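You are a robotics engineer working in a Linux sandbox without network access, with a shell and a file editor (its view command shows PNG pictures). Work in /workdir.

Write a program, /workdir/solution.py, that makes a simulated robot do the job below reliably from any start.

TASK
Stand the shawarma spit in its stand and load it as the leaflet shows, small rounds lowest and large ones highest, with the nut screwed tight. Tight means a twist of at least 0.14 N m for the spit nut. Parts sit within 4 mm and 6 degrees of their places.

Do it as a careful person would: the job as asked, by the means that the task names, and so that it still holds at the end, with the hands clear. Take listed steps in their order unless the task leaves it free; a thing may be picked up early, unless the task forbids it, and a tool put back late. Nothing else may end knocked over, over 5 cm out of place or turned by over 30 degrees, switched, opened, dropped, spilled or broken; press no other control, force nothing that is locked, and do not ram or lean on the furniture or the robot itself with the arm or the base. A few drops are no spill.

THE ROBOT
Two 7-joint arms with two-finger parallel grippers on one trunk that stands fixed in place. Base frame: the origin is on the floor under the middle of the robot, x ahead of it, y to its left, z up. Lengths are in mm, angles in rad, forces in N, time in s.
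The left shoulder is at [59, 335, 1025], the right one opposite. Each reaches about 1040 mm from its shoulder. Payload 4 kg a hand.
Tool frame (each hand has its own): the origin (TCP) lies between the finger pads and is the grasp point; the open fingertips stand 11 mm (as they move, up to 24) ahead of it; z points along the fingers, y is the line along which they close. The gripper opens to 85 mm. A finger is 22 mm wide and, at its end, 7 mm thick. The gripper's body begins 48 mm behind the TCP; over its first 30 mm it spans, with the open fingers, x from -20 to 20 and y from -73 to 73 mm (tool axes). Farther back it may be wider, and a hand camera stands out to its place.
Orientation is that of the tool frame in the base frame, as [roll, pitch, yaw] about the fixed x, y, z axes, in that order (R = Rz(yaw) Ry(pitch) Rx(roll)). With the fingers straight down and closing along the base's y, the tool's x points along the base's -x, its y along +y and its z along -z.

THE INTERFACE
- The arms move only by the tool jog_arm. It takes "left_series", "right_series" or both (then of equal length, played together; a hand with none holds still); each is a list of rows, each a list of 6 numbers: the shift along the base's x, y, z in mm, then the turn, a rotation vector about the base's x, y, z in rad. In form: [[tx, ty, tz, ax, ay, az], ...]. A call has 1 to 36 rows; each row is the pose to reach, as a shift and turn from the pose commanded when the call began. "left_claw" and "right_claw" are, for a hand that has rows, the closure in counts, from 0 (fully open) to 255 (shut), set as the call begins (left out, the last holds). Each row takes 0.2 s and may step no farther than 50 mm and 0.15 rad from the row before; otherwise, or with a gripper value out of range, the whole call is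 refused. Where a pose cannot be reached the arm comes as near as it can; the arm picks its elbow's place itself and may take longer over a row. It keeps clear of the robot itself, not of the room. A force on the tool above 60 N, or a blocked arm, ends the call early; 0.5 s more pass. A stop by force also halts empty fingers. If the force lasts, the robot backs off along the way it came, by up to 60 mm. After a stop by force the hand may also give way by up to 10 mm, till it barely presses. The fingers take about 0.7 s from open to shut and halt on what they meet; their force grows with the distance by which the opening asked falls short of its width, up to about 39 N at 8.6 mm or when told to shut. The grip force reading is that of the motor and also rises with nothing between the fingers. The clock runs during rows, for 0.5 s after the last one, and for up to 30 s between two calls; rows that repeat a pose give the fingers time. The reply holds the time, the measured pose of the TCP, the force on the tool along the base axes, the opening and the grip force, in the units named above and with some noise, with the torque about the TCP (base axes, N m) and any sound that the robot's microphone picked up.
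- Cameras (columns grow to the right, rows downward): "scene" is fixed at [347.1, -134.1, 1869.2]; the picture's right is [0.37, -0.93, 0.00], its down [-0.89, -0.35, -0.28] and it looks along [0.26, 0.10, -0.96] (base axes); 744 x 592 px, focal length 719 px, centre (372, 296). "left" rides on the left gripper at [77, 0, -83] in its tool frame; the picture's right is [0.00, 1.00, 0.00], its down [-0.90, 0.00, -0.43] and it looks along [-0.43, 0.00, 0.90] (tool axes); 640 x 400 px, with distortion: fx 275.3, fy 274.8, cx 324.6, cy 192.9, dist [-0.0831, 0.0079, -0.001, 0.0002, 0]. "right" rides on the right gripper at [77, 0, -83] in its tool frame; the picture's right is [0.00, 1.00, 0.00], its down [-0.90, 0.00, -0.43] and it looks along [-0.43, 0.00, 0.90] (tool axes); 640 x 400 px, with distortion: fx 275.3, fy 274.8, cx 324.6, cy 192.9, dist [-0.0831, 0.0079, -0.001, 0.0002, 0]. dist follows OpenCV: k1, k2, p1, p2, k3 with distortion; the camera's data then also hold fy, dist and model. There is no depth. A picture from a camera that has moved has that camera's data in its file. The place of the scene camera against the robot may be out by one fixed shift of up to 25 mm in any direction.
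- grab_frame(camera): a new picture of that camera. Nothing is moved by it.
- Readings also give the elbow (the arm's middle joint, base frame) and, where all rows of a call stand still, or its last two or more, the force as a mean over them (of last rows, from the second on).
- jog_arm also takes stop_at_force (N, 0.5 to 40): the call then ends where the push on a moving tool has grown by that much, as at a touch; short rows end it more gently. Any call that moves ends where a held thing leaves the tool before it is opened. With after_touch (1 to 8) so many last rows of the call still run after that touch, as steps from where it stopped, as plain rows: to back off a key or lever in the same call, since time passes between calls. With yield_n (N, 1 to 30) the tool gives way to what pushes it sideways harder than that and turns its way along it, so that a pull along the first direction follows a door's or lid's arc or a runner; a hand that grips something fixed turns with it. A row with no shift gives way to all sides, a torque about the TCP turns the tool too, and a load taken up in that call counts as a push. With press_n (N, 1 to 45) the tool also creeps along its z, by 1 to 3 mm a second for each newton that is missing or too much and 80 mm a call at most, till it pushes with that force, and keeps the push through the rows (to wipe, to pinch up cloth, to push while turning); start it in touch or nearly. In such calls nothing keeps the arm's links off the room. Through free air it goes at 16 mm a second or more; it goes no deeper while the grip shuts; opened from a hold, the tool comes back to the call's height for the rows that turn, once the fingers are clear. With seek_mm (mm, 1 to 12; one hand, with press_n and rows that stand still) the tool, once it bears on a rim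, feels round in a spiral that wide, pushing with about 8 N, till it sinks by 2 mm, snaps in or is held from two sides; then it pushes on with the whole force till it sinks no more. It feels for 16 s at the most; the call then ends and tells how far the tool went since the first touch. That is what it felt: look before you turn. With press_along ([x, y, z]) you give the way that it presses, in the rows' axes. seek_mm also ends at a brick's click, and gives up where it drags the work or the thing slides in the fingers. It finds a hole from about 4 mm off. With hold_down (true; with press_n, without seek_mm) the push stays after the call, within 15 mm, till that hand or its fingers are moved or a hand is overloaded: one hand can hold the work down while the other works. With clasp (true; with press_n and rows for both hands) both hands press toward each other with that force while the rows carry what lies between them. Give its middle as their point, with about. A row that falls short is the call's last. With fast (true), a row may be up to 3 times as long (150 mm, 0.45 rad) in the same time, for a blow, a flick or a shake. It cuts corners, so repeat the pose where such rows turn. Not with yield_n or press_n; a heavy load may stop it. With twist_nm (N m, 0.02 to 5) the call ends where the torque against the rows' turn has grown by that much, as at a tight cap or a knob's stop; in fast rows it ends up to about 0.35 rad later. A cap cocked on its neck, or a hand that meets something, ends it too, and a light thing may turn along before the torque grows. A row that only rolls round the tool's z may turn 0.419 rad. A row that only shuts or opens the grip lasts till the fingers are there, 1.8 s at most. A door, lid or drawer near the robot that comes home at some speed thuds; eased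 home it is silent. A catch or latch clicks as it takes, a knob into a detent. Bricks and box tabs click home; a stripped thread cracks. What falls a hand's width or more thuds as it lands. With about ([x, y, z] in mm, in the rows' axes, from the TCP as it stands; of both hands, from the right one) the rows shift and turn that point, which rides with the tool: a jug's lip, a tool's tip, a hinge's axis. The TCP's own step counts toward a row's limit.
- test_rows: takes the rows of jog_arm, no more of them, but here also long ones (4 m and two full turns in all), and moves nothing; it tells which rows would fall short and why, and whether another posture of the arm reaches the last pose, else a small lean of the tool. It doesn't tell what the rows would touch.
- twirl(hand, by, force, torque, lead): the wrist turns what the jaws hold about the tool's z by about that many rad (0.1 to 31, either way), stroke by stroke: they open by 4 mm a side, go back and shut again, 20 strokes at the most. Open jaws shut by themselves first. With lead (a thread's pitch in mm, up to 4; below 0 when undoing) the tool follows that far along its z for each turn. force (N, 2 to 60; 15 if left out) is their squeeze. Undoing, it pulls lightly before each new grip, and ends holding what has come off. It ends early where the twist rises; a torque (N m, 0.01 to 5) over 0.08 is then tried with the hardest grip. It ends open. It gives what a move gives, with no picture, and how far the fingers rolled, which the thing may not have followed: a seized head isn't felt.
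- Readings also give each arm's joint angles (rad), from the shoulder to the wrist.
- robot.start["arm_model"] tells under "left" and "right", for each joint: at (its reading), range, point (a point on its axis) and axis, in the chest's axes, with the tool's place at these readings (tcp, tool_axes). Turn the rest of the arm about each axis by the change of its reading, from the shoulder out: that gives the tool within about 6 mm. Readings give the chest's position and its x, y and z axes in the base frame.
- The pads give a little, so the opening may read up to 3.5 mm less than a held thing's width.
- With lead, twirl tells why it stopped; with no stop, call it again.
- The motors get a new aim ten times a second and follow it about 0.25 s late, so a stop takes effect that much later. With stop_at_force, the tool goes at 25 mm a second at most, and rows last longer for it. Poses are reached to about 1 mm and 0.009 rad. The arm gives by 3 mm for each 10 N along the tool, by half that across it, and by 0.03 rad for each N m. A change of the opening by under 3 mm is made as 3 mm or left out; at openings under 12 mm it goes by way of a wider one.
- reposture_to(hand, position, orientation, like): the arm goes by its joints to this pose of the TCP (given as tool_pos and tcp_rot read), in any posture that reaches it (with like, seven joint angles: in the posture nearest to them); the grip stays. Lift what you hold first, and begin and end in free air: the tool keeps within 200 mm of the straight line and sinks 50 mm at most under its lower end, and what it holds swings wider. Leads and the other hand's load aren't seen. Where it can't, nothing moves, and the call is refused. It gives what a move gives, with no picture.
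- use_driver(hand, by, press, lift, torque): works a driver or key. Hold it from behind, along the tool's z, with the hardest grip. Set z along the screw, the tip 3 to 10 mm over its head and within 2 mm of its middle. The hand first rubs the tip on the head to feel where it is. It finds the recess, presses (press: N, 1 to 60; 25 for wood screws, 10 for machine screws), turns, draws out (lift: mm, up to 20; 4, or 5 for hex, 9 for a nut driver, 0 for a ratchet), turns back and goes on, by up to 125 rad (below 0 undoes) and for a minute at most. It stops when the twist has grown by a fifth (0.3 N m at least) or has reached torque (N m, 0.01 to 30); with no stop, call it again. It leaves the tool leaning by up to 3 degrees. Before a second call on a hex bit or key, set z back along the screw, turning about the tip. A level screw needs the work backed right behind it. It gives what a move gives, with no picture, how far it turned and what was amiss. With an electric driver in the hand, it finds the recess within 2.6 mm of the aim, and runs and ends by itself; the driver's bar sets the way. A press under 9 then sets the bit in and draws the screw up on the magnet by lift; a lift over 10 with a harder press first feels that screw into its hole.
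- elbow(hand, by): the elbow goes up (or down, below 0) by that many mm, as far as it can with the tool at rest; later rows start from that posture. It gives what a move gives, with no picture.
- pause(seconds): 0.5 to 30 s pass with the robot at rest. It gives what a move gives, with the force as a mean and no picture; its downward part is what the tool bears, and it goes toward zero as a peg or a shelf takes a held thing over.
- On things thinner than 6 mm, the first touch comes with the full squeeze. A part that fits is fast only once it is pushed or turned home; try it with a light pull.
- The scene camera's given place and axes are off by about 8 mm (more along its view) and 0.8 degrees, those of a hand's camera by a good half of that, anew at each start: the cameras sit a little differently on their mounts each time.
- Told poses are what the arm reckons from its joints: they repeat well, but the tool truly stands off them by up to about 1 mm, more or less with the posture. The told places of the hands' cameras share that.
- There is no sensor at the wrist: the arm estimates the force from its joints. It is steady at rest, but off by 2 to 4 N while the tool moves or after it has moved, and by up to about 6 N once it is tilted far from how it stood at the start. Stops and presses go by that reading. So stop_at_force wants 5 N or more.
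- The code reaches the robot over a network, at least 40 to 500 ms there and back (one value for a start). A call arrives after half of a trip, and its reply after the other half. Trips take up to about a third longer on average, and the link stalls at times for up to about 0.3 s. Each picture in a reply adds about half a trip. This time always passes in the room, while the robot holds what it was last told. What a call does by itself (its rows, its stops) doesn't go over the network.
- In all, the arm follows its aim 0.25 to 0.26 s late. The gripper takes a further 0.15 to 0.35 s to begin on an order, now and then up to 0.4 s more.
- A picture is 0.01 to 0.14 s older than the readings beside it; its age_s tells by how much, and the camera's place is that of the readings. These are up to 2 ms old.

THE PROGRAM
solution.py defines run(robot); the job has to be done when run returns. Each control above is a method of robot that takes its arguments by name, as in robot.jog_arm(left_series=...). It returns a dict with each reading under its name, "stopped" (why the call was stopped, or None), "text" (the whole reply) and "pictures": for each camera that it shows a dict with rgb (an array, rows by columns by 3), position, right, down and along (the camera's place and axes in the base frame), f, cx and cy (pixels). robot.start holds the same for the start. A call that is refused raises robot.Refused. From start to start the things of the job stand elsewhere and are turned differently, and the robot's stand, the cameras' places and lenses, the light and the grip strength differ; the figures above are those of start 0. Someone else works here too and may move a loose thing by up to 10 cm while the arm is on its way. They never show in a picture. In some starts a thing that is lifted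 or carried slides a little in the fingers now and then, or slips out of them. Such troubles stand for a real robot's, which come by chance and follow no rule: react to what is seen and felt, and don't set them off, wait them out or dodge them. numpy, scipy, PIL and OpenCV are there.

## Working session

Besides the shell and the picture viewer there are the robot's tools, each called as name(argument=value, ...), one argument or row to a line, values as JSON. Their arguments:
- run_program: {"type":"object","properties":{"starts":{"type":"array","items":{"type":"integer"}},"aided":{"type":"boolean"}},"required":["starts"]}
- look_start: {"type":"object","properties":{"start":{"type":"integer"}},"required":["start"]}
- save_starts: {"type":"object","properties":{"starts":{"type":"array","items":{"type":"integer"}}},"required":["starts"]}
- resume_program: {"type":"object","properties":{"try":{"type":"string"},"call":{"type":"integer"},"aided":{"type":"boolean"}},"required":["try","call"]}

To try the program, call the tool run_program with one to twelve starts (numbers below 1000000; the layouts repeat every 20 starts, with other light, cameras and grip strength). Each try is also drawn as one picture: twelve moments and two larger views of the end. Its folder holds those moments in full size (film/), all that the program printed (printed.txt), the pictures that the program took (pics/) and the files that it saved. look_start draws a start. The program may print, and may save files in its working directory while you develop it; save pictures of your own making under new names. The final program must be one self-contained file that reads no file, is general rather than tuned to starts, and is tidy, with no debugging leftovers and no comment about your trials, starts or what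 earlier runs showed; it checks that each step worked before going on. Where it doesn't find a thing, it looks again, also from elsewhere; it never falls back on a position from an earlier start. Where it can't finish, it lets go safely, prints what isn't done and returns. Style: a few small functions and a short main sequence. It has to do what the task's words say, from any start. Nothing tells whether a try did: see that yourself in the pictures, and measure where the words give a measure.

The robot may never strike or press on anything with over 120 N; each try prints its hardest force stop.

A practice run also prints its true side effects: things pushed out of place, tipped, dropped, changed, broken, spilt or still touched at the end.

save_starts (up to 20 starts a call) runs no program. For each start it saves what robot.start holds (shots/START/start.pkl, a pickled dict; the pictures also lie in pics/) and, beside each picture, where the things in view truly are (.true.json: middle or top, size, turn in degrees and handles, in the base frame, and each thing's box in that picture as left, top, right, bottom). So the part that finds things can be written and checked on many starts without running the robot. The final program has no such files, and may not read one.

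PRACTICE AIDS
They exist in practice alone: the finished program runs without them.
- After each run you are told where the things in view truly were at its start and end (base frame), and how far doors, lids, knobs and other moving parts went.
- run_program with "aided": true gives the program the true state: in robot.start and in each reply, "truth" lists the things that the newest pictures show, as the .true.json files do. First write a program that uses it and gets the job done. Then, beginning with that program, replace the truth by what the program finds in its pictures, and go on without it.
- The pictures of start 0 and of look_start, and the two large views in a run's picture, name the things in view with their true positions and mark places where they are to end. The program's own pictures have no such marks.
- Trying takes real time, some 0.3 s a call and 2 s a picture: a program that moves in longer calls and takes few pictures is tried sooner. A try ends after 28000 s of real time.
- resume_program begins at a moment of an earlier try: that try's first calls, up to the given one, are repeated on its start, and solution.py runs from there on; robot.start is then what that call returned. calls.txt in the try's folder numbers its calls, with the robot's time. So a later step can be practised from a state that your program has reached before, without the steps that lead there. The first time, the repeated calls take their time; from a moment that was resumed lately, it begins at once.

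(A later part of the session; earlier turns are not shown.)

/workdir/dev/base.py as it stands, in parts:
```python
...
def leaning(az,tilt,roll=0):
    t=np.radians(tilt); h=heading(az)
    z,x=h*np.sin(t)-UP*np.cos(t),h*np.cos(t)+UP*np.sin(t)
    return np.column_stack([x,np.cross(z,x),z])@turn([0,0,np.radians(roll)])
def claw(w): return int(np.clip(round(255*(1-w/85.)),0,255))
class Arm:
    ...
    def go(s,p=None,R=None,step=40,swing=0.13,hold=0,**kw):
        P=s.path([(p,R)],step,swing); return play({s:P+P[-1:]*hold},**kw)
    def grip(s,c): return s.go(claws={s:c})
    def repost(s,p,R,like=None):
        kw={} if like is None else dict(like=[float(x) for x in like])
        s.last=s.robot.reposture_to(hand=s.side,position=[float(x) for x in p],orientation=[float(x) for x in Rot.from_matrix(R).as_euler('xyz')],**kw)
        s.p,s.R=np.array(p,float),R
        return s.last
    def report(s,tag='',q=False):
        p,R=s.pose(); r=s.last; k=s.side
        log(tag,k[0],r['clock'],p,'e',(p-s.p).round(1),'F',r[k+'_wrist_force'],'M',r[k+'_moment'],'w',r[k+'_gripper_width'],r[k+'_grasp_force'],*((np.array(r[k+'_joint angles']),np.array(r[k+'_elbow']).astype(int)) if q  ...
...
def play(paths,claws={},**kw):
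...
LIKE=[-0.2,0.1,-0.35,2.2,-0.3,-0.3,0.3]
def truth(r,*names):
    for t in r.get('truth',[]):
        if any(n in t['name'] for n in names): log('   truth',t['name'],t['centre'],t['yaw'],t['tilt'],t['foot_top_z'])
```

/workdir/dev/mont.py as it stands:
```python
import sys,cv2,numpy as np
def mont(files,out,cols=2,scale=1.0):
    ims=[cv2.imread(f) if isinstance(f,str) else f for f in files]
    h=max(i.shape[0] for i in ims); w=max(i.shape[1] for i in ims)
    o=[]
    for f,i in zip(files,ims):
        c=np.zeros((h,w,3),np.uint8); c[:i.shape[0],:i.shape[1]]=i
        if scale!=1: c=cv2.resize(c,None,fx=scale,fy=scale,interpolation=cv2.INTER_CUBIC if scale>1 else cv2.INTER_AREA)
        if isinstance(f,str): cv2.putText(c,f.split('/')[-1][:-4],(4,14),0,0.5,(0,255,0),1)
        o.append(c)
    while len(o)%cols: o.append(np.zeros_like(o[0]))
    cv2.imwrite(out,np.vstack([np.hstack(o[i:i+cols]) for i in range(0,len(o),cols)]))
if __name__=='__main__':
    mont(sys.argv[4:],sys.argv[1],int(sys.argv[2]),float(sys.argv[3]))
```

```bash
cd /workdir; ls runs/004*; cat runs/004*/log.txt;  F=$(ls runs/004_start0/pics/*t.png | grep -v 000_); python3 dev/mont.py v/a.png 2 1.2 $(echo $F | cut -d' ' -f1-4);  python3 dev/mont.py v/b.png 3 0.8 $(echo $F | cut -d' ' -f5-13)
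```

```text
calls.txt
film
film.png
log.txt
pics
printed.txt
solution.py
home l 16.0 [ 580.4  270.  1079.8] e [ 0.4  0.  -0.2] F [1.4, 0.1, 0.2] M [0.17, 0.34, 0.02] w 85.2 0.0 [-0.73  0.15 -0.74  2.3   0.46 -0.41 -0.23] [  98  374 1442]
home r 25.4 [ 580.5 -270.6 1079.8] e [ 0.5 -0.6 -0.2] F [-3.9, -0.7, 1.5] M [0.02, 0.14, -0.38] w 85.2 0.0 [-0.7   0.14 -0.71  2.3   0.51 -0.42 -0.28] [  99 -371 1441]
 l 29.0 [ 600.   120.5 1119.1] e [ 0.   0.5 -0.9] F [0.4, -0.7, 0.0] M [-0.03, 0.45, 0.06] w 85.2 0.1 [-0.39  0.37 -0.47  2.16  0.98 -0.85  1.15] [ 197  392 1418]
 r 29.0 [ 539.8  -10.1 1100.3] e [-0.2 -0.1  0.3] F [-5.3, -2.8, 2.5] M [-0.07, 0.31, -0.84] w 85.2 0.0 [-0.17  0.59 -0.73  2.36  0.32 -1.16  0.26] [ 287 -376 1375]
 l 30.1 [ 600.   120.5 1120.2] e [0.  0.5 0.2] F [1.0, 0.3, 0.0] M [-0.01, 0.47, -0.1] w 85.2 0.0
  cam [ 77.41  -1.11 -82.72] [-43.21  -0.03  90.18]
 l 32.5 [ 600.   120.6 1120.1] e [0.  0.6 0.1] F [1.0, 0.2, -0.1] M [0.0, 0.46, -0.1] w 27.5 0.0
  cam [ 77.41  -1.11 -82.72] [-43.21  -0.03  90.18]
 l 34.5 [ 600.   120.6 1120.1] e [0.  0.6 0.1] F [1.0, 0.3, -0.1] M [0.0, 0.46, -0.1] w 13.6 0.0
  cam [ 77.41  -1.11 -82.72] [-43.21  -0.04  90.18]
  cam [ 77.41  -1.11 -82.72] [-43.21  -0.03  90.18]
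 l 43.4 [572.4 194.  890. ] e [-0.6 -0.2 -0.2] F [0.9, -0.5, 2.1] M [0.41, 0.7, 0.03] w 84.8 0.0 [-0.02  0.59 -0.15  2.39  0.3  -0.77  0.04] [ 292  340 1375]
 r 43.4 [ 599.7 -140.4  879.4] e [-0.3 -0.4 -0.6] F [-2.7, -3.2, 3.9] M [-0.11, 0.37, -0.33] w 85.2 0.0 [-0.44  0.95 -0.47  2.15  0.96 -0.86  0.14] [ 365 -479 1273]
  cam [ 76.77  -0.9  -83.27] [-43.08  -0.05  90.24]
 l 45.5 [619.3 172.9 854.8] e [0.2 0.1 0.2] F [0.6, -0.5, 0.5] M [0.22, 0.38, -0.01] w 84.8 0.0
  cam [ 76.11  -0.32 -82.99] [-43.11   0.05  90.24]
grip l 48.2 [619.  172.7 854.4] e [-0.1 -0.1 -0.2] F [0.6, -0.7, 0.4] M [0.2, 0.4, 0.03] w 9.5 39.1
  cam [ 76.47  -0.68 -83.18] [-43.11   0.05  90.24]
lift l 51.6 [619.3 173.1 904.7] e [0.2 0.3 0.1] F [-0.2, -0.4, -3.5] M [-0.13, 0.12, -0.04] w 9.5 38.9
  cam [ 77.81  -0.88 -82.9 ] [-43.14   0.02  90.21]
   truth shawarma spit [625.0, 170.0, 928.0] -90.0 0 [797.0, 1059.0]
over l 54.3 [679.3   2.6 904.5] e [ 0.2 -0.2 -0.1] F [1.1, -0.1, -0.6] M [0.15, 0.49, 0.0] w 9.5 38.6 [ 0.52  0.71  0.    1.85 -0.18 -0.38  0.12] [ 300  200 1343]
  cam [ 77.86  -1.01 -82.75] [-43.14   0.03  90.21]
   truth shawarma spit [685.0, -1.0, 927.0] -90.0 0 [796.0, 1058.0]
STOPPED stopped in row 7 (left hand): the force on the tool changed by as much as was asked; the c
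in l 57.1 [679.7   2.4 882.5] e [0. 0. 0.] F [1.3, -0.1, 1.7] M [0.23, 0.55, -0.16] w 9.5 39.0
  cam [ 77.87  -1.15 -82.74] [-43.14   0.03  90.21]
   truth shawarma spit [686.0, -1.0, 905.0] -90.0 0 [774.0, 1036.0]
in l 59.8 [682.9   1.3 881.6] e [ 3.2 -1.1 19.1] F [0.1, 2.0, 20.6] M [0.15, 0.75, -0.11] w 9.5 38.9
  cam [ 78.06  -1.46 -83.08] [-43.11   0.05  90.23]
   truth shawarma spit [690.0, -2.0, 905.0] -91.0 2 [773.0, 1036.0]
pull l 61.7 [683.1   1.3 881.6] e [ 3.4 -1.1 16.1] F [1.2, 1.2, 17.5] M [0.1, 0.65, -0.15] w 9.5 38.8
pull l 63.1 [683.    1.2 881.6] e [ 3.3 -1.2 13.1] F [2.6, 0.2, 13.5] M [-0.11, 0.56, -0.11] w 9.5 39.2
pull l 64.5 [682.9   1.2 881.6] e [ 3.2 -1.2 10.1] F [3.8, -0.4, 10.0] M [-0.16, 0.43, -0.11] w 9.5 38.9
  cam [ 77.94  -1.23 -82.84] [-43.13   0.03  90.21]
   truth shawarma spit [690.0, -3.0, 905.0] -91.0 2 [773.0, 1036.0]
STOPPED stopped in row 7 (left hand): the force on the tool changed by as much as was asked; the c
in l 67.2 [684.1   0.5 881.2] e [0. 0. 0.] F [1.5, 0.3, 1.0] M [0.06, 0.55, 0.0] w 9.5 38.7
side l 68.2 [684.6  -0.2 881. ] e [ 0.9  0.2 -0.2] F [1.2, 0.5, 0.7] M [0.09, 0.49, 0.06] w 9.5 38.7
side l 69.3 [683.9  -1.6 881. ] e [ 0.6 -0.3 -0.2] F [0.9, 0.5, 1.2] M [0.16, 0.56, 0.04] w 9.5 39.3
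side l 70.3 [683.4  -2.6 881.2] e [1.  0.5 0. ] F [0.9, 0.8, 0.7] M [0.11, 0.41, 0.07] w 9.5 38.8
 l 74.7 [640.5  21.2 985.7] e [ 0.9 -0.1  0.1] F [2.3, -0.8, 0.4] M [0.09, 0.52, -0.05] w 85.2 0.0
  cam [ 76.28  -0.67 -82.94] [-43.1    0.04  90.24]
   truth shawarma spit [808.0, -27.0, 763.0] -104.0 99 [729.0, 797.0]
```

View /workdir/v/a.png

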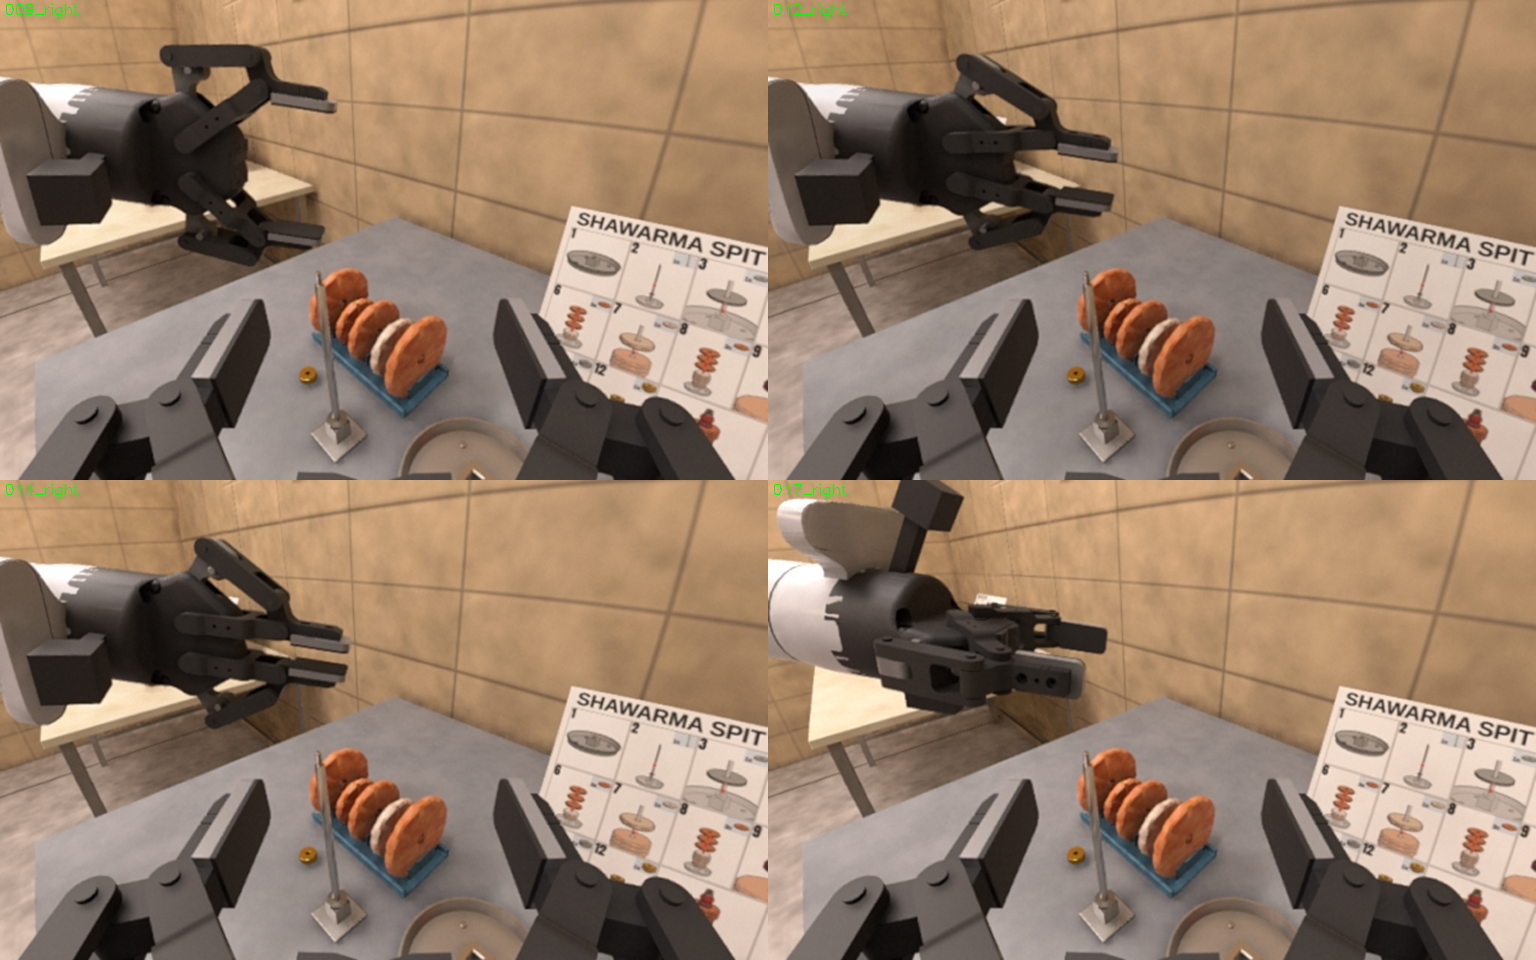

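View /workdir/v/b.png

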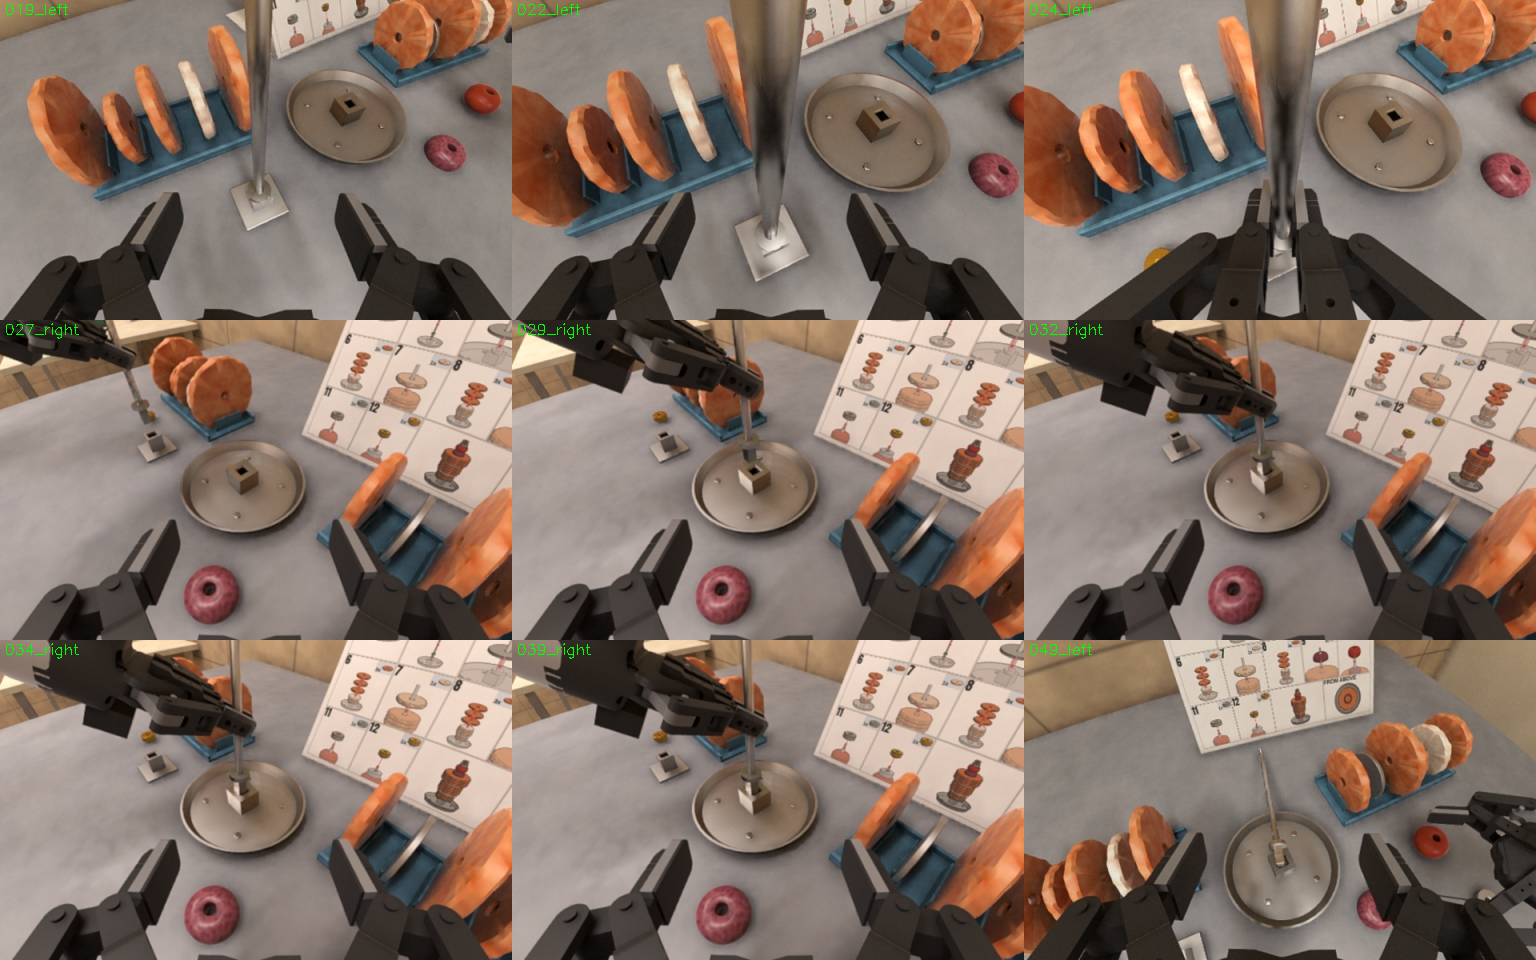

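```bash
cd /workdir; cat > dev/vis.py <<'EOF'
import itertools
import cv2
import numpy as np
from scipy.optimize import least_squares
from scipy.spatial.transform import Rotation as Rot
UP=np.array([0,0,1.])
def unit(v):
    v=np.asarray(v,float); return v/np.linalg.norm(v,axis=-1,keepdims=True)
def heading(az):
    return np.array([np.cos(np.radians(az)),np.sin(np.radians(az)),0])
def turn(v):
    return Rot.from_rotvec(v).as_matrix()
class View:
    def __init__(self, pic, mount=np.zeros(6)):
        self.rgb = pic['rgb']
        self.img = cv2.GaussianBlur(self.rgb.astype(np.float32), (0, 0), 0.6)
        u, _, vt = np.linalg.svd(np.array([pic['right'], pic['down'], pic['along']], float))
        self.told = np.array(pic['position'], float), u @ vt
        self.K = np.array([[pic['f'], 0, pic['cx']], [0, pic.get('fy', pic['f']), pic['cy']], [0, 0, 1.]])
        self.dist = np.array(pic.get('dist', np.zeros(5)), float)
        self.remount(mount)
    def remount(self, mount):
        at, axes = self.told
        self.at, self.axes = at + mount[:3] @ axes, turn(mount[3:]).T @ axes
    def project(self, points):
        q = (np.asarray(points, float) - self.at) @ self.axes.T
        depth = np.maximum(q[..., 2], 1e-3)
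        x, y = np.clip(q[..., 0] / depth, -2, 2), np.clip(q[..., 1] / depth, -2, 2)
        k1, k2, p1, p2, k3 = self.dist
        r = x * x + y * y
        g = 1 + r * (k1 + r * (k2 + r * k3))
        x, y = x * g + 2 * p1 * x * y + p2 * (r + 2 * x * x), y * g + p1 * (r + 2 * y * y) + 2 * p2 * x * y
        return np.stack([x, y], -1) * self.K.diagonal()[:2] + self.K[:2, 2]
    def rays(self, px):
        px = np.asarray(px, float)
        flat = cv2.undistortPointsIter(px.reshape(-1, 1, 2), self.K, self.dist, None, None, (3, 30, 1e-9))
        return unit(np.concatenate([flat.reshape(px.shape), np.ones(px.shape[:-1] + (1,))], -1)) @ self.axes
    def sample(self, px, img=None):
        return cv2.remap(self.img if img is None else img, px.astype(np.float32), None, cv2.INTER_LINEAR, borderMode=cv2.BORDER_REPLICATE)
    def inside(self, px):
        return ((px > 2) & (px < np.array(self.rgb.shape[1::-1]) - 3)).all(-1)

def circle(centre, r, normal=UP, n=48):
    a = unit(np.cross(normal, [1, 0, 0] if abs(normal[0]) < 0.8 else [0, 1, 0])); b = np.cross(normal, a)
    t = np.linspace(0, 2 * np.pi, n, endpoint=False)[:, None]
    return np.stack([centre + r * (np.cos(t) * a + np.sin(t) * b), np.cos(t) * b - np.sin(t) * a], 1)
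def segment(a, b, n=10):
    t = np.linspace(0.12, 0.88, n)[:, None]
    return np.stack([a + t * (b - a), np.tile(unit(b - a), (n, 1))], 1)
def square(centre, side, yaw, n=10):
    c = [centre + heading(yaw + 45 + 90 * k) * side / 2 ** 0.5 for k in range(5)]
    return np.concatenate([segment(a, b, n) for a, b in zip(c, c[1:])])
def seen_edges(view, edges):
    px = view.project(edges[..., 0, :])
    along = unit(view.project(edges[..., 0, :] + 0.5 * edges[..., 1, :]) - px + 1e-9)
    return px, along[..., ::-1] * [1, -1]
def nearest_edges(view, edges, reach):
    px, across = seen_edges(view, edges)
    s = np.arange(-reach - 1, reach + 1.01, 0.25)
    line = view.sample(px[:, None] + s[:, None] * across[:, None])
    slope = np.linalg.norm(line[:, 4:] - line[:, :-4], axis=-1); s = s[2:-2]
    peak = np.zeros_like(slope); peak[:,1:-1] = (slope[:, 1:-1] >= slope[:, 2:]) & (slope[:, 1:-1] >= slope[:, :-2])
    k = np.clip((peak * np.sqrt(slope) * np.exp(-0.5 * (s / (0.8*reach)) ** 2)).argmax(1), 2, len(s) - 3); i = np.arange(len(k))
    lo, mid, hi = slope[i, k - 2], slope[i, k], slope[i, k + 2]
    shift = s[k] + np.clip(0.25 * (lo - hi) / np.minimum(lo - 2 * mid + hi, -1e-3), -0.5, 0.5)
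    weight = mid ** 2 / (mid ** 2 + 8 ** 2) * view.inside(px) * peak[i, k]
    return px + shift[:, None] * across, across, weight
def fit_edges(views, model, x, reaches=(6, 4, 2.5, 2), prior=None):
    x = x0 = np.array(x, float)
    for reach in reaches:
        found = [nearest_edges(v, model(x, v), reach) for v in views]
        def misses(x):
            return np.concatenate([((v.project(model(x, v)[:, 0]) - px) * across).sum(1) for v, (px, across, _) in zip(views, found)])
        weight = np.concatenate([f[2] for f in found])
        x = least_squares(lambda x: np.r_[misses(x) * weight, (x - x0) * (0.01 if prior is None else prior)], x, loss='cauchy', f_scale=reach / 5, max_nfev=12).x
    shown = sum(v.inside(f[0]).sum() for v, f in zip(views, found))
    return x, (weight * (abs(misses(x)) < 1)).sum() / max(shown, 1)

def ray_gaps(a, b, in_a, in_b):
    da, db, base = in_a @ a.axes, in_b @ b.axes, b.at - a.at
    n = np.cross(da, db); sine2 = (n * n).sum(1) + 1e-12
    sa, sb = (np.cross(base, db) * n).sum(1) / sine2, (np.cross(base, da) * n).sum(1) / sine2
    return a.K[0, 0] * (n @ base) / np.sqrt(sine2) / np.hypot(sa, sb), np.minimum(sa, sb), np.sqrt(sine2)
def calibrate(shots):
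    "shots: list of (side, view)"
    sift = cv2.SIFT_create(1500, contrastThreshold=0.015, enable_precise_upscale=True)
    marks = []
    for _, v in shots:
        spots, looks = sift.detectAndCompute(cv2.cvtColor(v.rgb, cv2.COLOR_RGB2GRAY), None)
        marks.append((v, v.rays([s.pt for s in spots]) @ v.axes.T, looks))
    pairs = []
    for (a, in_a, looks_a), (b, in_b, looks_b) in itertools.combinations(marks, 2):
        m = np.array([(p.queryIdx, p.trainIdx) for p, q in cv2.BFMatcher().knnMatch(looks_a, looks_b, 2) if p.distance < 0.7 * q.distance], int).reshape(-1, 2)
        gap, depth, sine = ray_gaps(a, b, in_a[m[:, 0]], in_b[m[:, 1]])
        m = m[(abs(gap) < 12) & (depth > 140) & (depth < 900) & (sine > 0.04)]
        pairs.append((a, b, in_a[m[:, 0]], in_b[m[:, 1]]))
    def gaps(x):
        for side, v in shots: v.remount(x[:6] if side == 'left' else x[6:])
        return np.concatenate([ray_gaps(*p)[0] for p in pairs])
    x = np.zeros(12)
    for scale in (2, 0.3):
        x = least_squares(gaps, x, loss='cauchy', f_scale=scale, x_scale=np.tile([1, 1, 1, .003, .003, .003], 2)).x
    return {'left': x[:6], 'right': x[6:]}, (abs(gaps(x)) < 0.5).sum()
EOF
cat > dev/util.py <<'EOF'
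import json,glob,cv2,numpy as np
from mont import mont
np.set_printoptions(precision=2,suppress=True,linewidth=200)
def load(path):
    path=path[:-4] if path.endswith('.png') else path
    p=json.load(open(path+'.json')); p['rgb']=cv2.imread(path+'.png')[...,::-1].copy(); return p
def files(run,pat='*t'): return [f for f in sorted(glob.glob(f'{run}/pics/{pat}.png')) if not f.split('/')[-1].startswith('000')]
def side(f): return f.split('_')[-1][:-4]
def overlay(v,pts,size=380,margin=12):
    px=v.project(pts); lo,hi=px.min(0)-margin,px.max(0)+margin; c=(lo+hi)/2; k=size/max(hi-lo)
    M=np.array([[k,0,size/2-k*c[0]],[0,k,size/2-k*c[1]]])
    im=cv2.warpAffine(np.ascontiguousarray(v.rgb[...,::-1]),M,(size,size),flags=cv2.INTER_CUBIC)
    for p in px@M[:,:2].T+M[:,2]: cv2.circle(im,tuple(np.round(p).astype(int).tolist()),1,(0,255,0),-1)
    return im
EOF
cat > dev/t5.py <<'EOF'
import sys; sys.path.insert(0,'dev')
from vis import *; from util import *
for run in ('runs/003_start18','runs/003_start0'):
    fs=files(run)[:14]; shots=[(side(f),View(load(f))) for f in fs]
    M,n=calibrate(shots); print(M,n)
    V=[v for _,v in shots]
    x,q=fit_edges(V,lambda x,v:circle(x[:3],x[3]),[683,0,760,86]); print('rim',x,q)
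    x,q=fit_edges(V,lambda x,v:square(x[:3],x[3],x[4]),[x[0],x[1],774,33,0],(3,2,2)); print('block',x,q)
    y,q=fit_edges(V,lambda x,v:square(x[:3],x[3],x[4]),[x[0],x[1],x[2],15,0],(3,2,2)); print('hole',y,q)
    y,q=fit_edges(V,lambda x,v:square(x[:3],x[3],x[4]),[625,170,744,54,0],(4,3,2,2)); print('holder',y,q)
V2=[View(load(f),M[side(f)]) for f in files('runs/002_start0')[2:6]]
ims=[]
for nm,m,x0 in [('rim',lambda x,v:circle(x[:3],x[3]),[x[0],x[1],760,86]),('rimin',lambda x,v:circle(x[:3],x[3]),[x[0],x[1],760,82]),('floor',lambda x,v:circle(x[:3],x[3]),[x[0],x[1],744,76]),('block',lambda x,v:square(x[:3],x[3],x[4]),x),('ch',lambda x,v:square(x[:3],x[3],x[4]),[*x[:3],16.5,0]),('hole',lambda x,v:square(x[:3],x[3],x[4]),[x[0],x[1],x[2]-2,13,0])]:
    y,q=fit_edges(V2,m,x0,(3,2,1.5,1.5)); print(nm,y,q)
    if nm in('rim','block','ch'): ims+=[overlay(v,m(y,v)[:,0]) for v in V2]
mont(ims,'v/a.png',4)
EOF
python3 dev/t5.py
```

```text
{'left': array([ 1.8 , -3.35,  3.34,  0.  ,  0.01,  0.  ]), 'right': array([ 4.67, -3.97,  2.93,  0.01,  0.  , -0.  ])} 2515
rim [691.48  -0.12 757.14  86.88] 0.7331741591631356
block [690.16  -0.05 773.22  32.08  -0.  ] 0.7935495376586914
hole [689.54  -0.1  771.32  12.38   0.14] 0.9320098876953125
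holder [625.04 170.31 743.46  53.43  -0.23] 0.74234619140625
{'left': array([ 0.53,  0.46, -0.09, -0.  ,  0.  , -0.01]), 'right': array([ 3.3 , -2.86, -2.23, -0.  ,  0.  ,  0.  ])} 3775
rim [691.13   0.38 756.73  86.85] 0.6900875994862649
block [689.99   0.68 772.82  32.12   0.07] 0.7357798258463542
hole [689.28   0.86 771.1   12.11  -0.05] 0.927371088663737
holder [624.17 171.27 743.56  53.53  -0.16] 0.737477033566206
rim [690.29  -0.19 760.7   85.78] 0.5685284423828125
rimin [688.55   0.22 760.35  84.33] 0.7811577497209822
floor [688.4    0.35 746.37  76.6 ] 0.8113886226307262
block [688.52   0.31 774.62  31.79  -0.1 ] 0.8000791549682618
ch [688.48   0.21 774.85  16.32  -0.36] 0.8534269332885742
hole [690.55   0.02 768.26  14.26  -0.15] 0.6761606693267822
```

View /workdir/v/a.png

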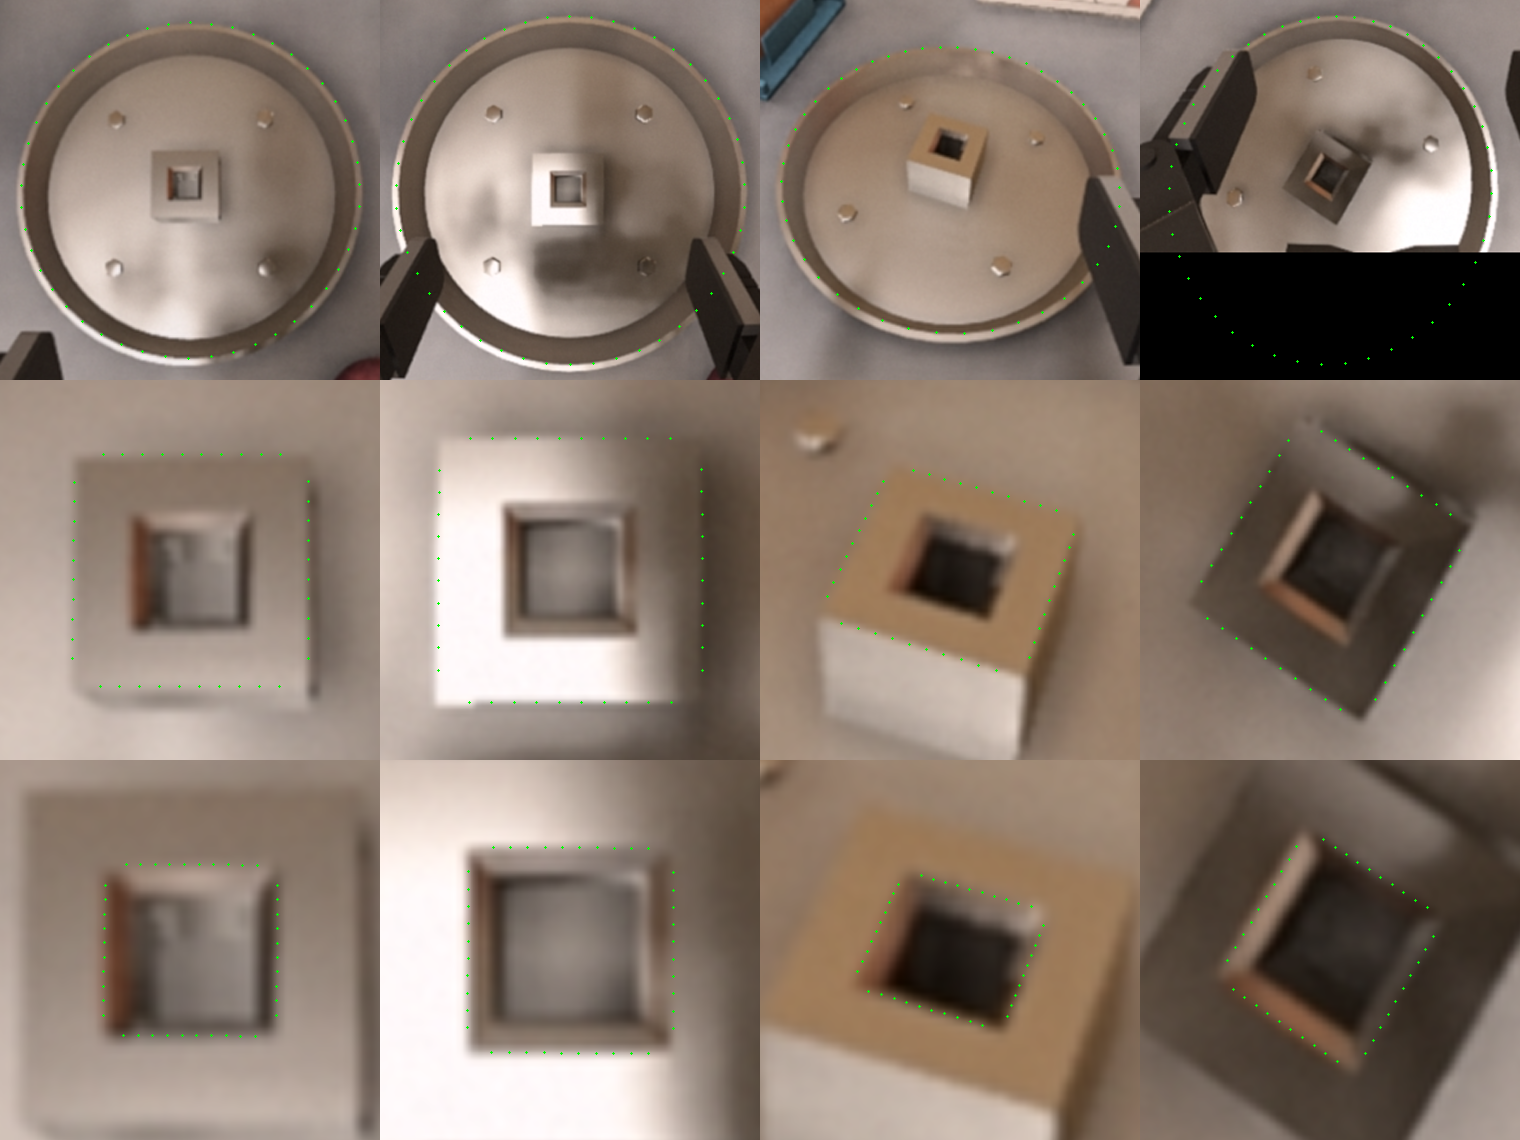

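```bash
cd /workdir; cat > dev/t6.py <<'EOF'
import sys; sys.path.insert(0,'dev')
from vis import *; from util import *; from base import leaning
M={'left': np.r_[0.44,0.41,-0.07,np.radians([-0.15,0.11,-0.29])], 'right': np.r_[3.25,-2.83,-2.23,np.radians([-0.15,0.01,0.11])]}
def rect(n,p,R,ax,off,k=3.6):
    v=View(load(f'runs/004_start0/pics/{n}_right'),M['right'])
    zz,aa=np.meshgrid(np.arange(-180,30,1/k),np.arange(-80,80,1/k) if ax==1 else np.arange(-75,115,1/k))
    P=np.zeros(zz.shape+(3,)); P[...,2]=zz; P[...,ax]=aa; P[...,1-ax]=off
    im=v.sample(v.project(P@R.T+p),v.rgb)[...,::-1]; im=(255*(im/255.)**0.55).astype(np.uint8).copy()
    for z in range(-180,30,20):
        c=int((z+180)*k); cv2.line(im,(c,0),(c,999),(255,120,0),1); cv2.putText(im,str(z),(c+2,12),0,.4,(0,0,200),1)
    for a in range(-60,115,20):
        r=int((a-aa.min())*k); cv2.line(im,(0,r),(999,r),(255,120,0),1); cv2.putText(im,str(a),(2,r-2),0,.4,(0,0,200),1)
    return im
p=np.array([600,120.6,1120.1])
ims=[rect('012',p,leaning(-45,80,90),1,13),rect('009',p,leaning(-45,80,90),1,13),rect('017',p,leaning(-45,80,0),0,14),rect('032',np.array([679.7,2.4,882.5]),leaning(-25,55),0,20)]
mont(ims,'v/a.png',2)
EOF
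python3 dev/t6.py
```

```text
(no output)
```

View /workdir/v/a.png

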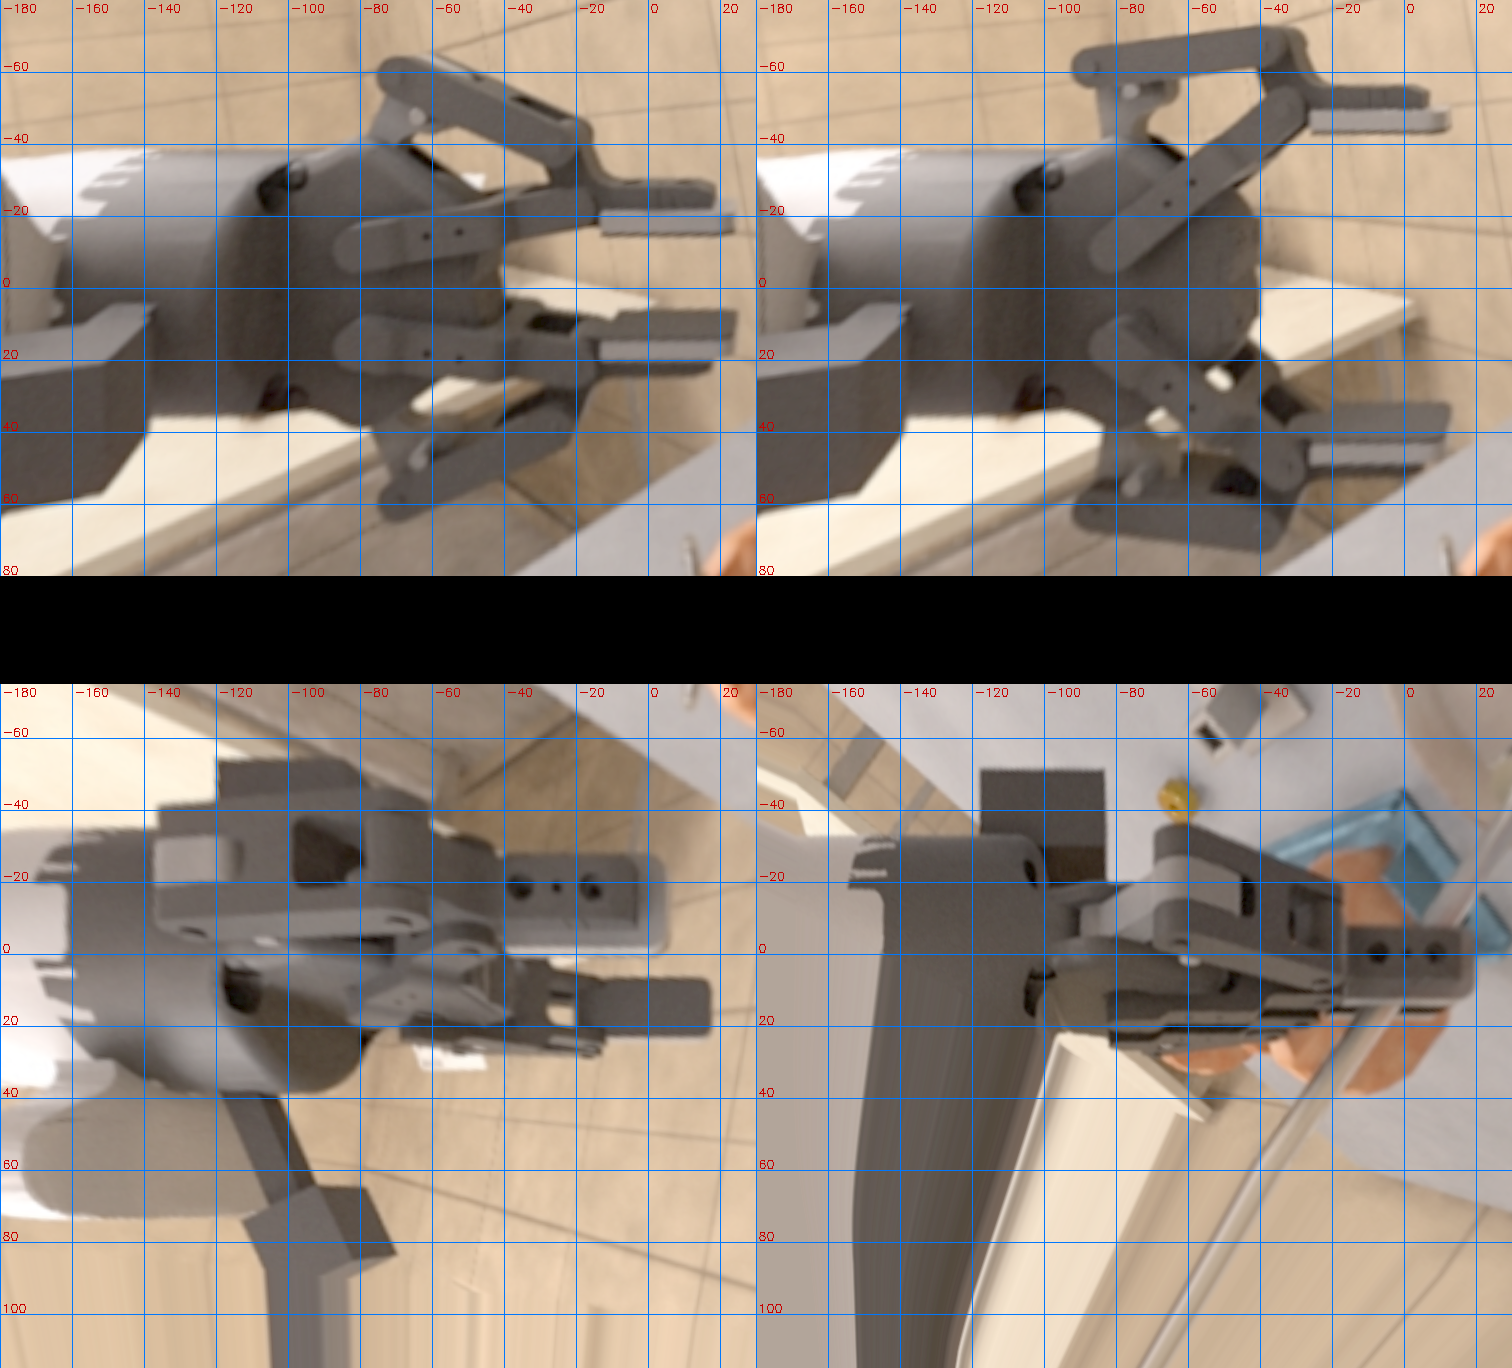

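```bash
cd /workdir; cat > dev/e4.py <<'EOF'
AX=np.array([690,0,0.])
def run(robot):
    L,R=Arm(robot,'left'),Arm(robot,'right'); both=(L,R)
    home=lambda a:([580,a.sg*270,1080],leaning(-a.sg*15,65))
    def watch(a):
        Q=leaning(-a.sg*28,25); return (AX+[0,0,1215]-Q@[77,0,-83],Q)
    play({a:a.path([([380,a.sg*330,1150],None)]) for a in both})
    for a in both:
        a.repost(*home(a),LIKE)
    def shot(a): return robot.grab_frame(camera=a.side)
    Q=leaning(-25,55)
    play({L:L.path([([570,200,1080],Q),([625,170,850]-Q[:,2]*70,Q)]),R:R.path([([600,-140,880],leaning(50,70))])})
    L.go([625,170,850]-Q[:,2]*8,step=20)
    L.grip(255); L.report('grip')
    L.go(L.p+[0,0,45],step=10)
    L.go(L.p+[65,-170,0],step=30); L.report('over',1); truth(shot(R),'sha')
    L.go(L.p-[0,0,60],step=5,stop_at_force=8); L.report('in'); truth(shot(R),'sha')
    L.go(L.p-[0,0,20],step=3,stop_at_force=25); L.report('in'); truth(shot(R),'sha')
    for i in range(3): L.go(L.p+[0,0,2],step=1); L.report('pull')
    L.go(L.p-[0,0,20],step=3,stop_at_force=15); L.report('in')
    p=L.p
    for d in (2,4,-2,-4):
        L.go(p+Q[:,1]*d); L.report('side')
    L.go(p)
    L.grip(0)
    L.go(L.p-Q[:,2]*60+[0,0,90]); truth(shot(L),'sha')
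    play({L:L.path([([590,60,1090],None),watch(L)]),R:R.path([home(R)])}); L.report('watch',1); shot(L)
    top=782; worker=R
    for y,r,t,nm in [(-194,41,6,'foot'),(-286,43,14,'small'),(286,43,14,'small'),(194,48,14,'fat'),(240,53,14,'medium')]:
        a=L if y>0 else R; b=R if y>0 else L
        if a is not worker:
            play({a:a.path([([590,a.sg*120,1110],leaning(-a.sg*25,45)),home(a)]),b:b.path([([590,b.sg*120,1110],leaning(-b.sg*25,45))])}); b.go(*watch(b)); worker=a; b.report('watch',1)
        c=np.array([760,y,746+r]); Q=leaning(0,60); s=r-1
        play({a:a.path([(c-Q[:,2]*(s+50)+[0,0,90],Q),(c-Q[:,2]*(s+50),Q)])},claws={a:claw(t+7)}); a.report(nm,1); shot(a)
        a.go(c-Q[:,2]*s,step=5,stop_at_force=10); a.report('at'); shot(a)
        a.grip(255); a.report('grip')
        a.go(a.p+[0,0,40],step=10); 
        H=leaning(-a.sg*28,90,-a.sg*90); over=AX+[0,0,1008+8+t/2]-H[:,2]*s
        play({a:a.path([(a.p+[-20,0,110],Q),([640,a.sg*170,over[2]+8],H),(over+[0,0,8],H),(over,H)],step=35)}); a.report('over',1); truth(shot(b),nm,'sha'); shot(a)
        a.go(a.p-[0,0,45],step=5,stop_at_force=7); a.report('on')
        if a.last['stopped']: shot(a); return
        a.go(np.r_[a.p[:2],max(850,top+t/2+26)],step=5,stop_at_force=15); a.report('down',1); shot(a)
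        a.grip(claw(85 if top+t/2+26<820 else t+16)); a.report('open')
        a.go(a.p-H[:,2]*40,step=8); a.report('out'); truth(shot(a),nm,'sha'); top+=t
        play({a:a.path([([620,a.sg*130,980],H),home(a)])})
    shot(b)
EOF
cat dev/base.py dev/e4.py > solution.py
```

```text
(no output)
```

run_program(
  starts=[0],
  aided=true,
)

```text
start 0: the program ran to its end; ended at 228 s after 110 calls; force stops 0; side effects: spit small broken; spit fat broken; picture: runs/005_start0/film.png
truly, at the start (base frame, mm): shawarma spit middle [625.0, 170.0, 877.0], turned -90.0 degrees; foot plate middle [760.0, -194.0, 787.0], turned 90.0 degrees; small chicken round middle [760.0, 286.0, 789.0], turned 90.0 degrees; small chicken round middle [760.0, -286.0, 789.0], turned 90.0 degrees; fat round middle [760.0, 194.0, 794.0], turned 90.0 degrees; medium chicken round middle [760.0, 240.0, 799.0], turned 180.0 degrees; medium chicken round middle [760.0, -148.0, 799.0], turned 180.0 degrees; medium chicken round middle [760.0, -378.0, 799.0], turned 180.0 degrees; fat round middle [760.0, -332.0, 794.0], turned 90.0 degrees; large chicken round middle [760.0, 332.0, 809.0], turned 90.0 degrees; large chicken round middle [760.0, 148.0, 809.0], turned 90.0 degrees; large chicken round middle [760.0, -240.0, 809.0], turned 90.0 degrees; onion half middle [574.0, -99.0, 750.0], turned -108.0 degrees; cored tomato middle [618.0, -237.0, 757.0], turned -105.0 degrees; top collar middle [501.0, -261.0, 746.0], turned -92.0 degrees; spit nut middle [649.0, 280.0, 747.0], turned -127.0 degrees
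truly, at the end (base frame, mm): shawarma spit middle [690.0, 0.0, 877.0], turned -90.0 degrees; foot plate middle [690.0, -1.0, 783.0], turned 90.0 degrees; small chicken round middle [761.0, 82.0, 758.0], turned -33.0 degrees; small chicken round middle [689.0, -2.0, 792.0], turned 89.0 degrees; fat round middle [801.0, 78.0, 760.0], turned -33.0 degrees; medium chicken round middle [731.0, 85.0, 779.0], turned -45.0 degrees; medium chicken round middle [760.0, -148.0, 799.0], turned 180.0 degrees; medium chicken round middle [760.0, -378.0, 799.0], turned 180.0 degrees; fat round middle [760.0, -332.0, 794.0], turned 90.0 degrees; large chicken round middle [761.0, 331.0, 809.0], turned -90.0 degrees; large chicken round middle [764.0, 147.0, 809.0], turned 92.0 degrees; large chicken round middle [761.0, -240.0, 809.0], turned 89.0 degrees; onion half middle [574.0, -99.0, 750.0], turned -108.0 degrees; cored tomato middle [618.0, -237.0, 757.0], turned -105.0 degrees; spit nut middle [649.0, 280.0, 747.0], turned -127.0 degrees; leaflet middle [979.0, -161.0, 873.0], turned -80.0 degrees
```

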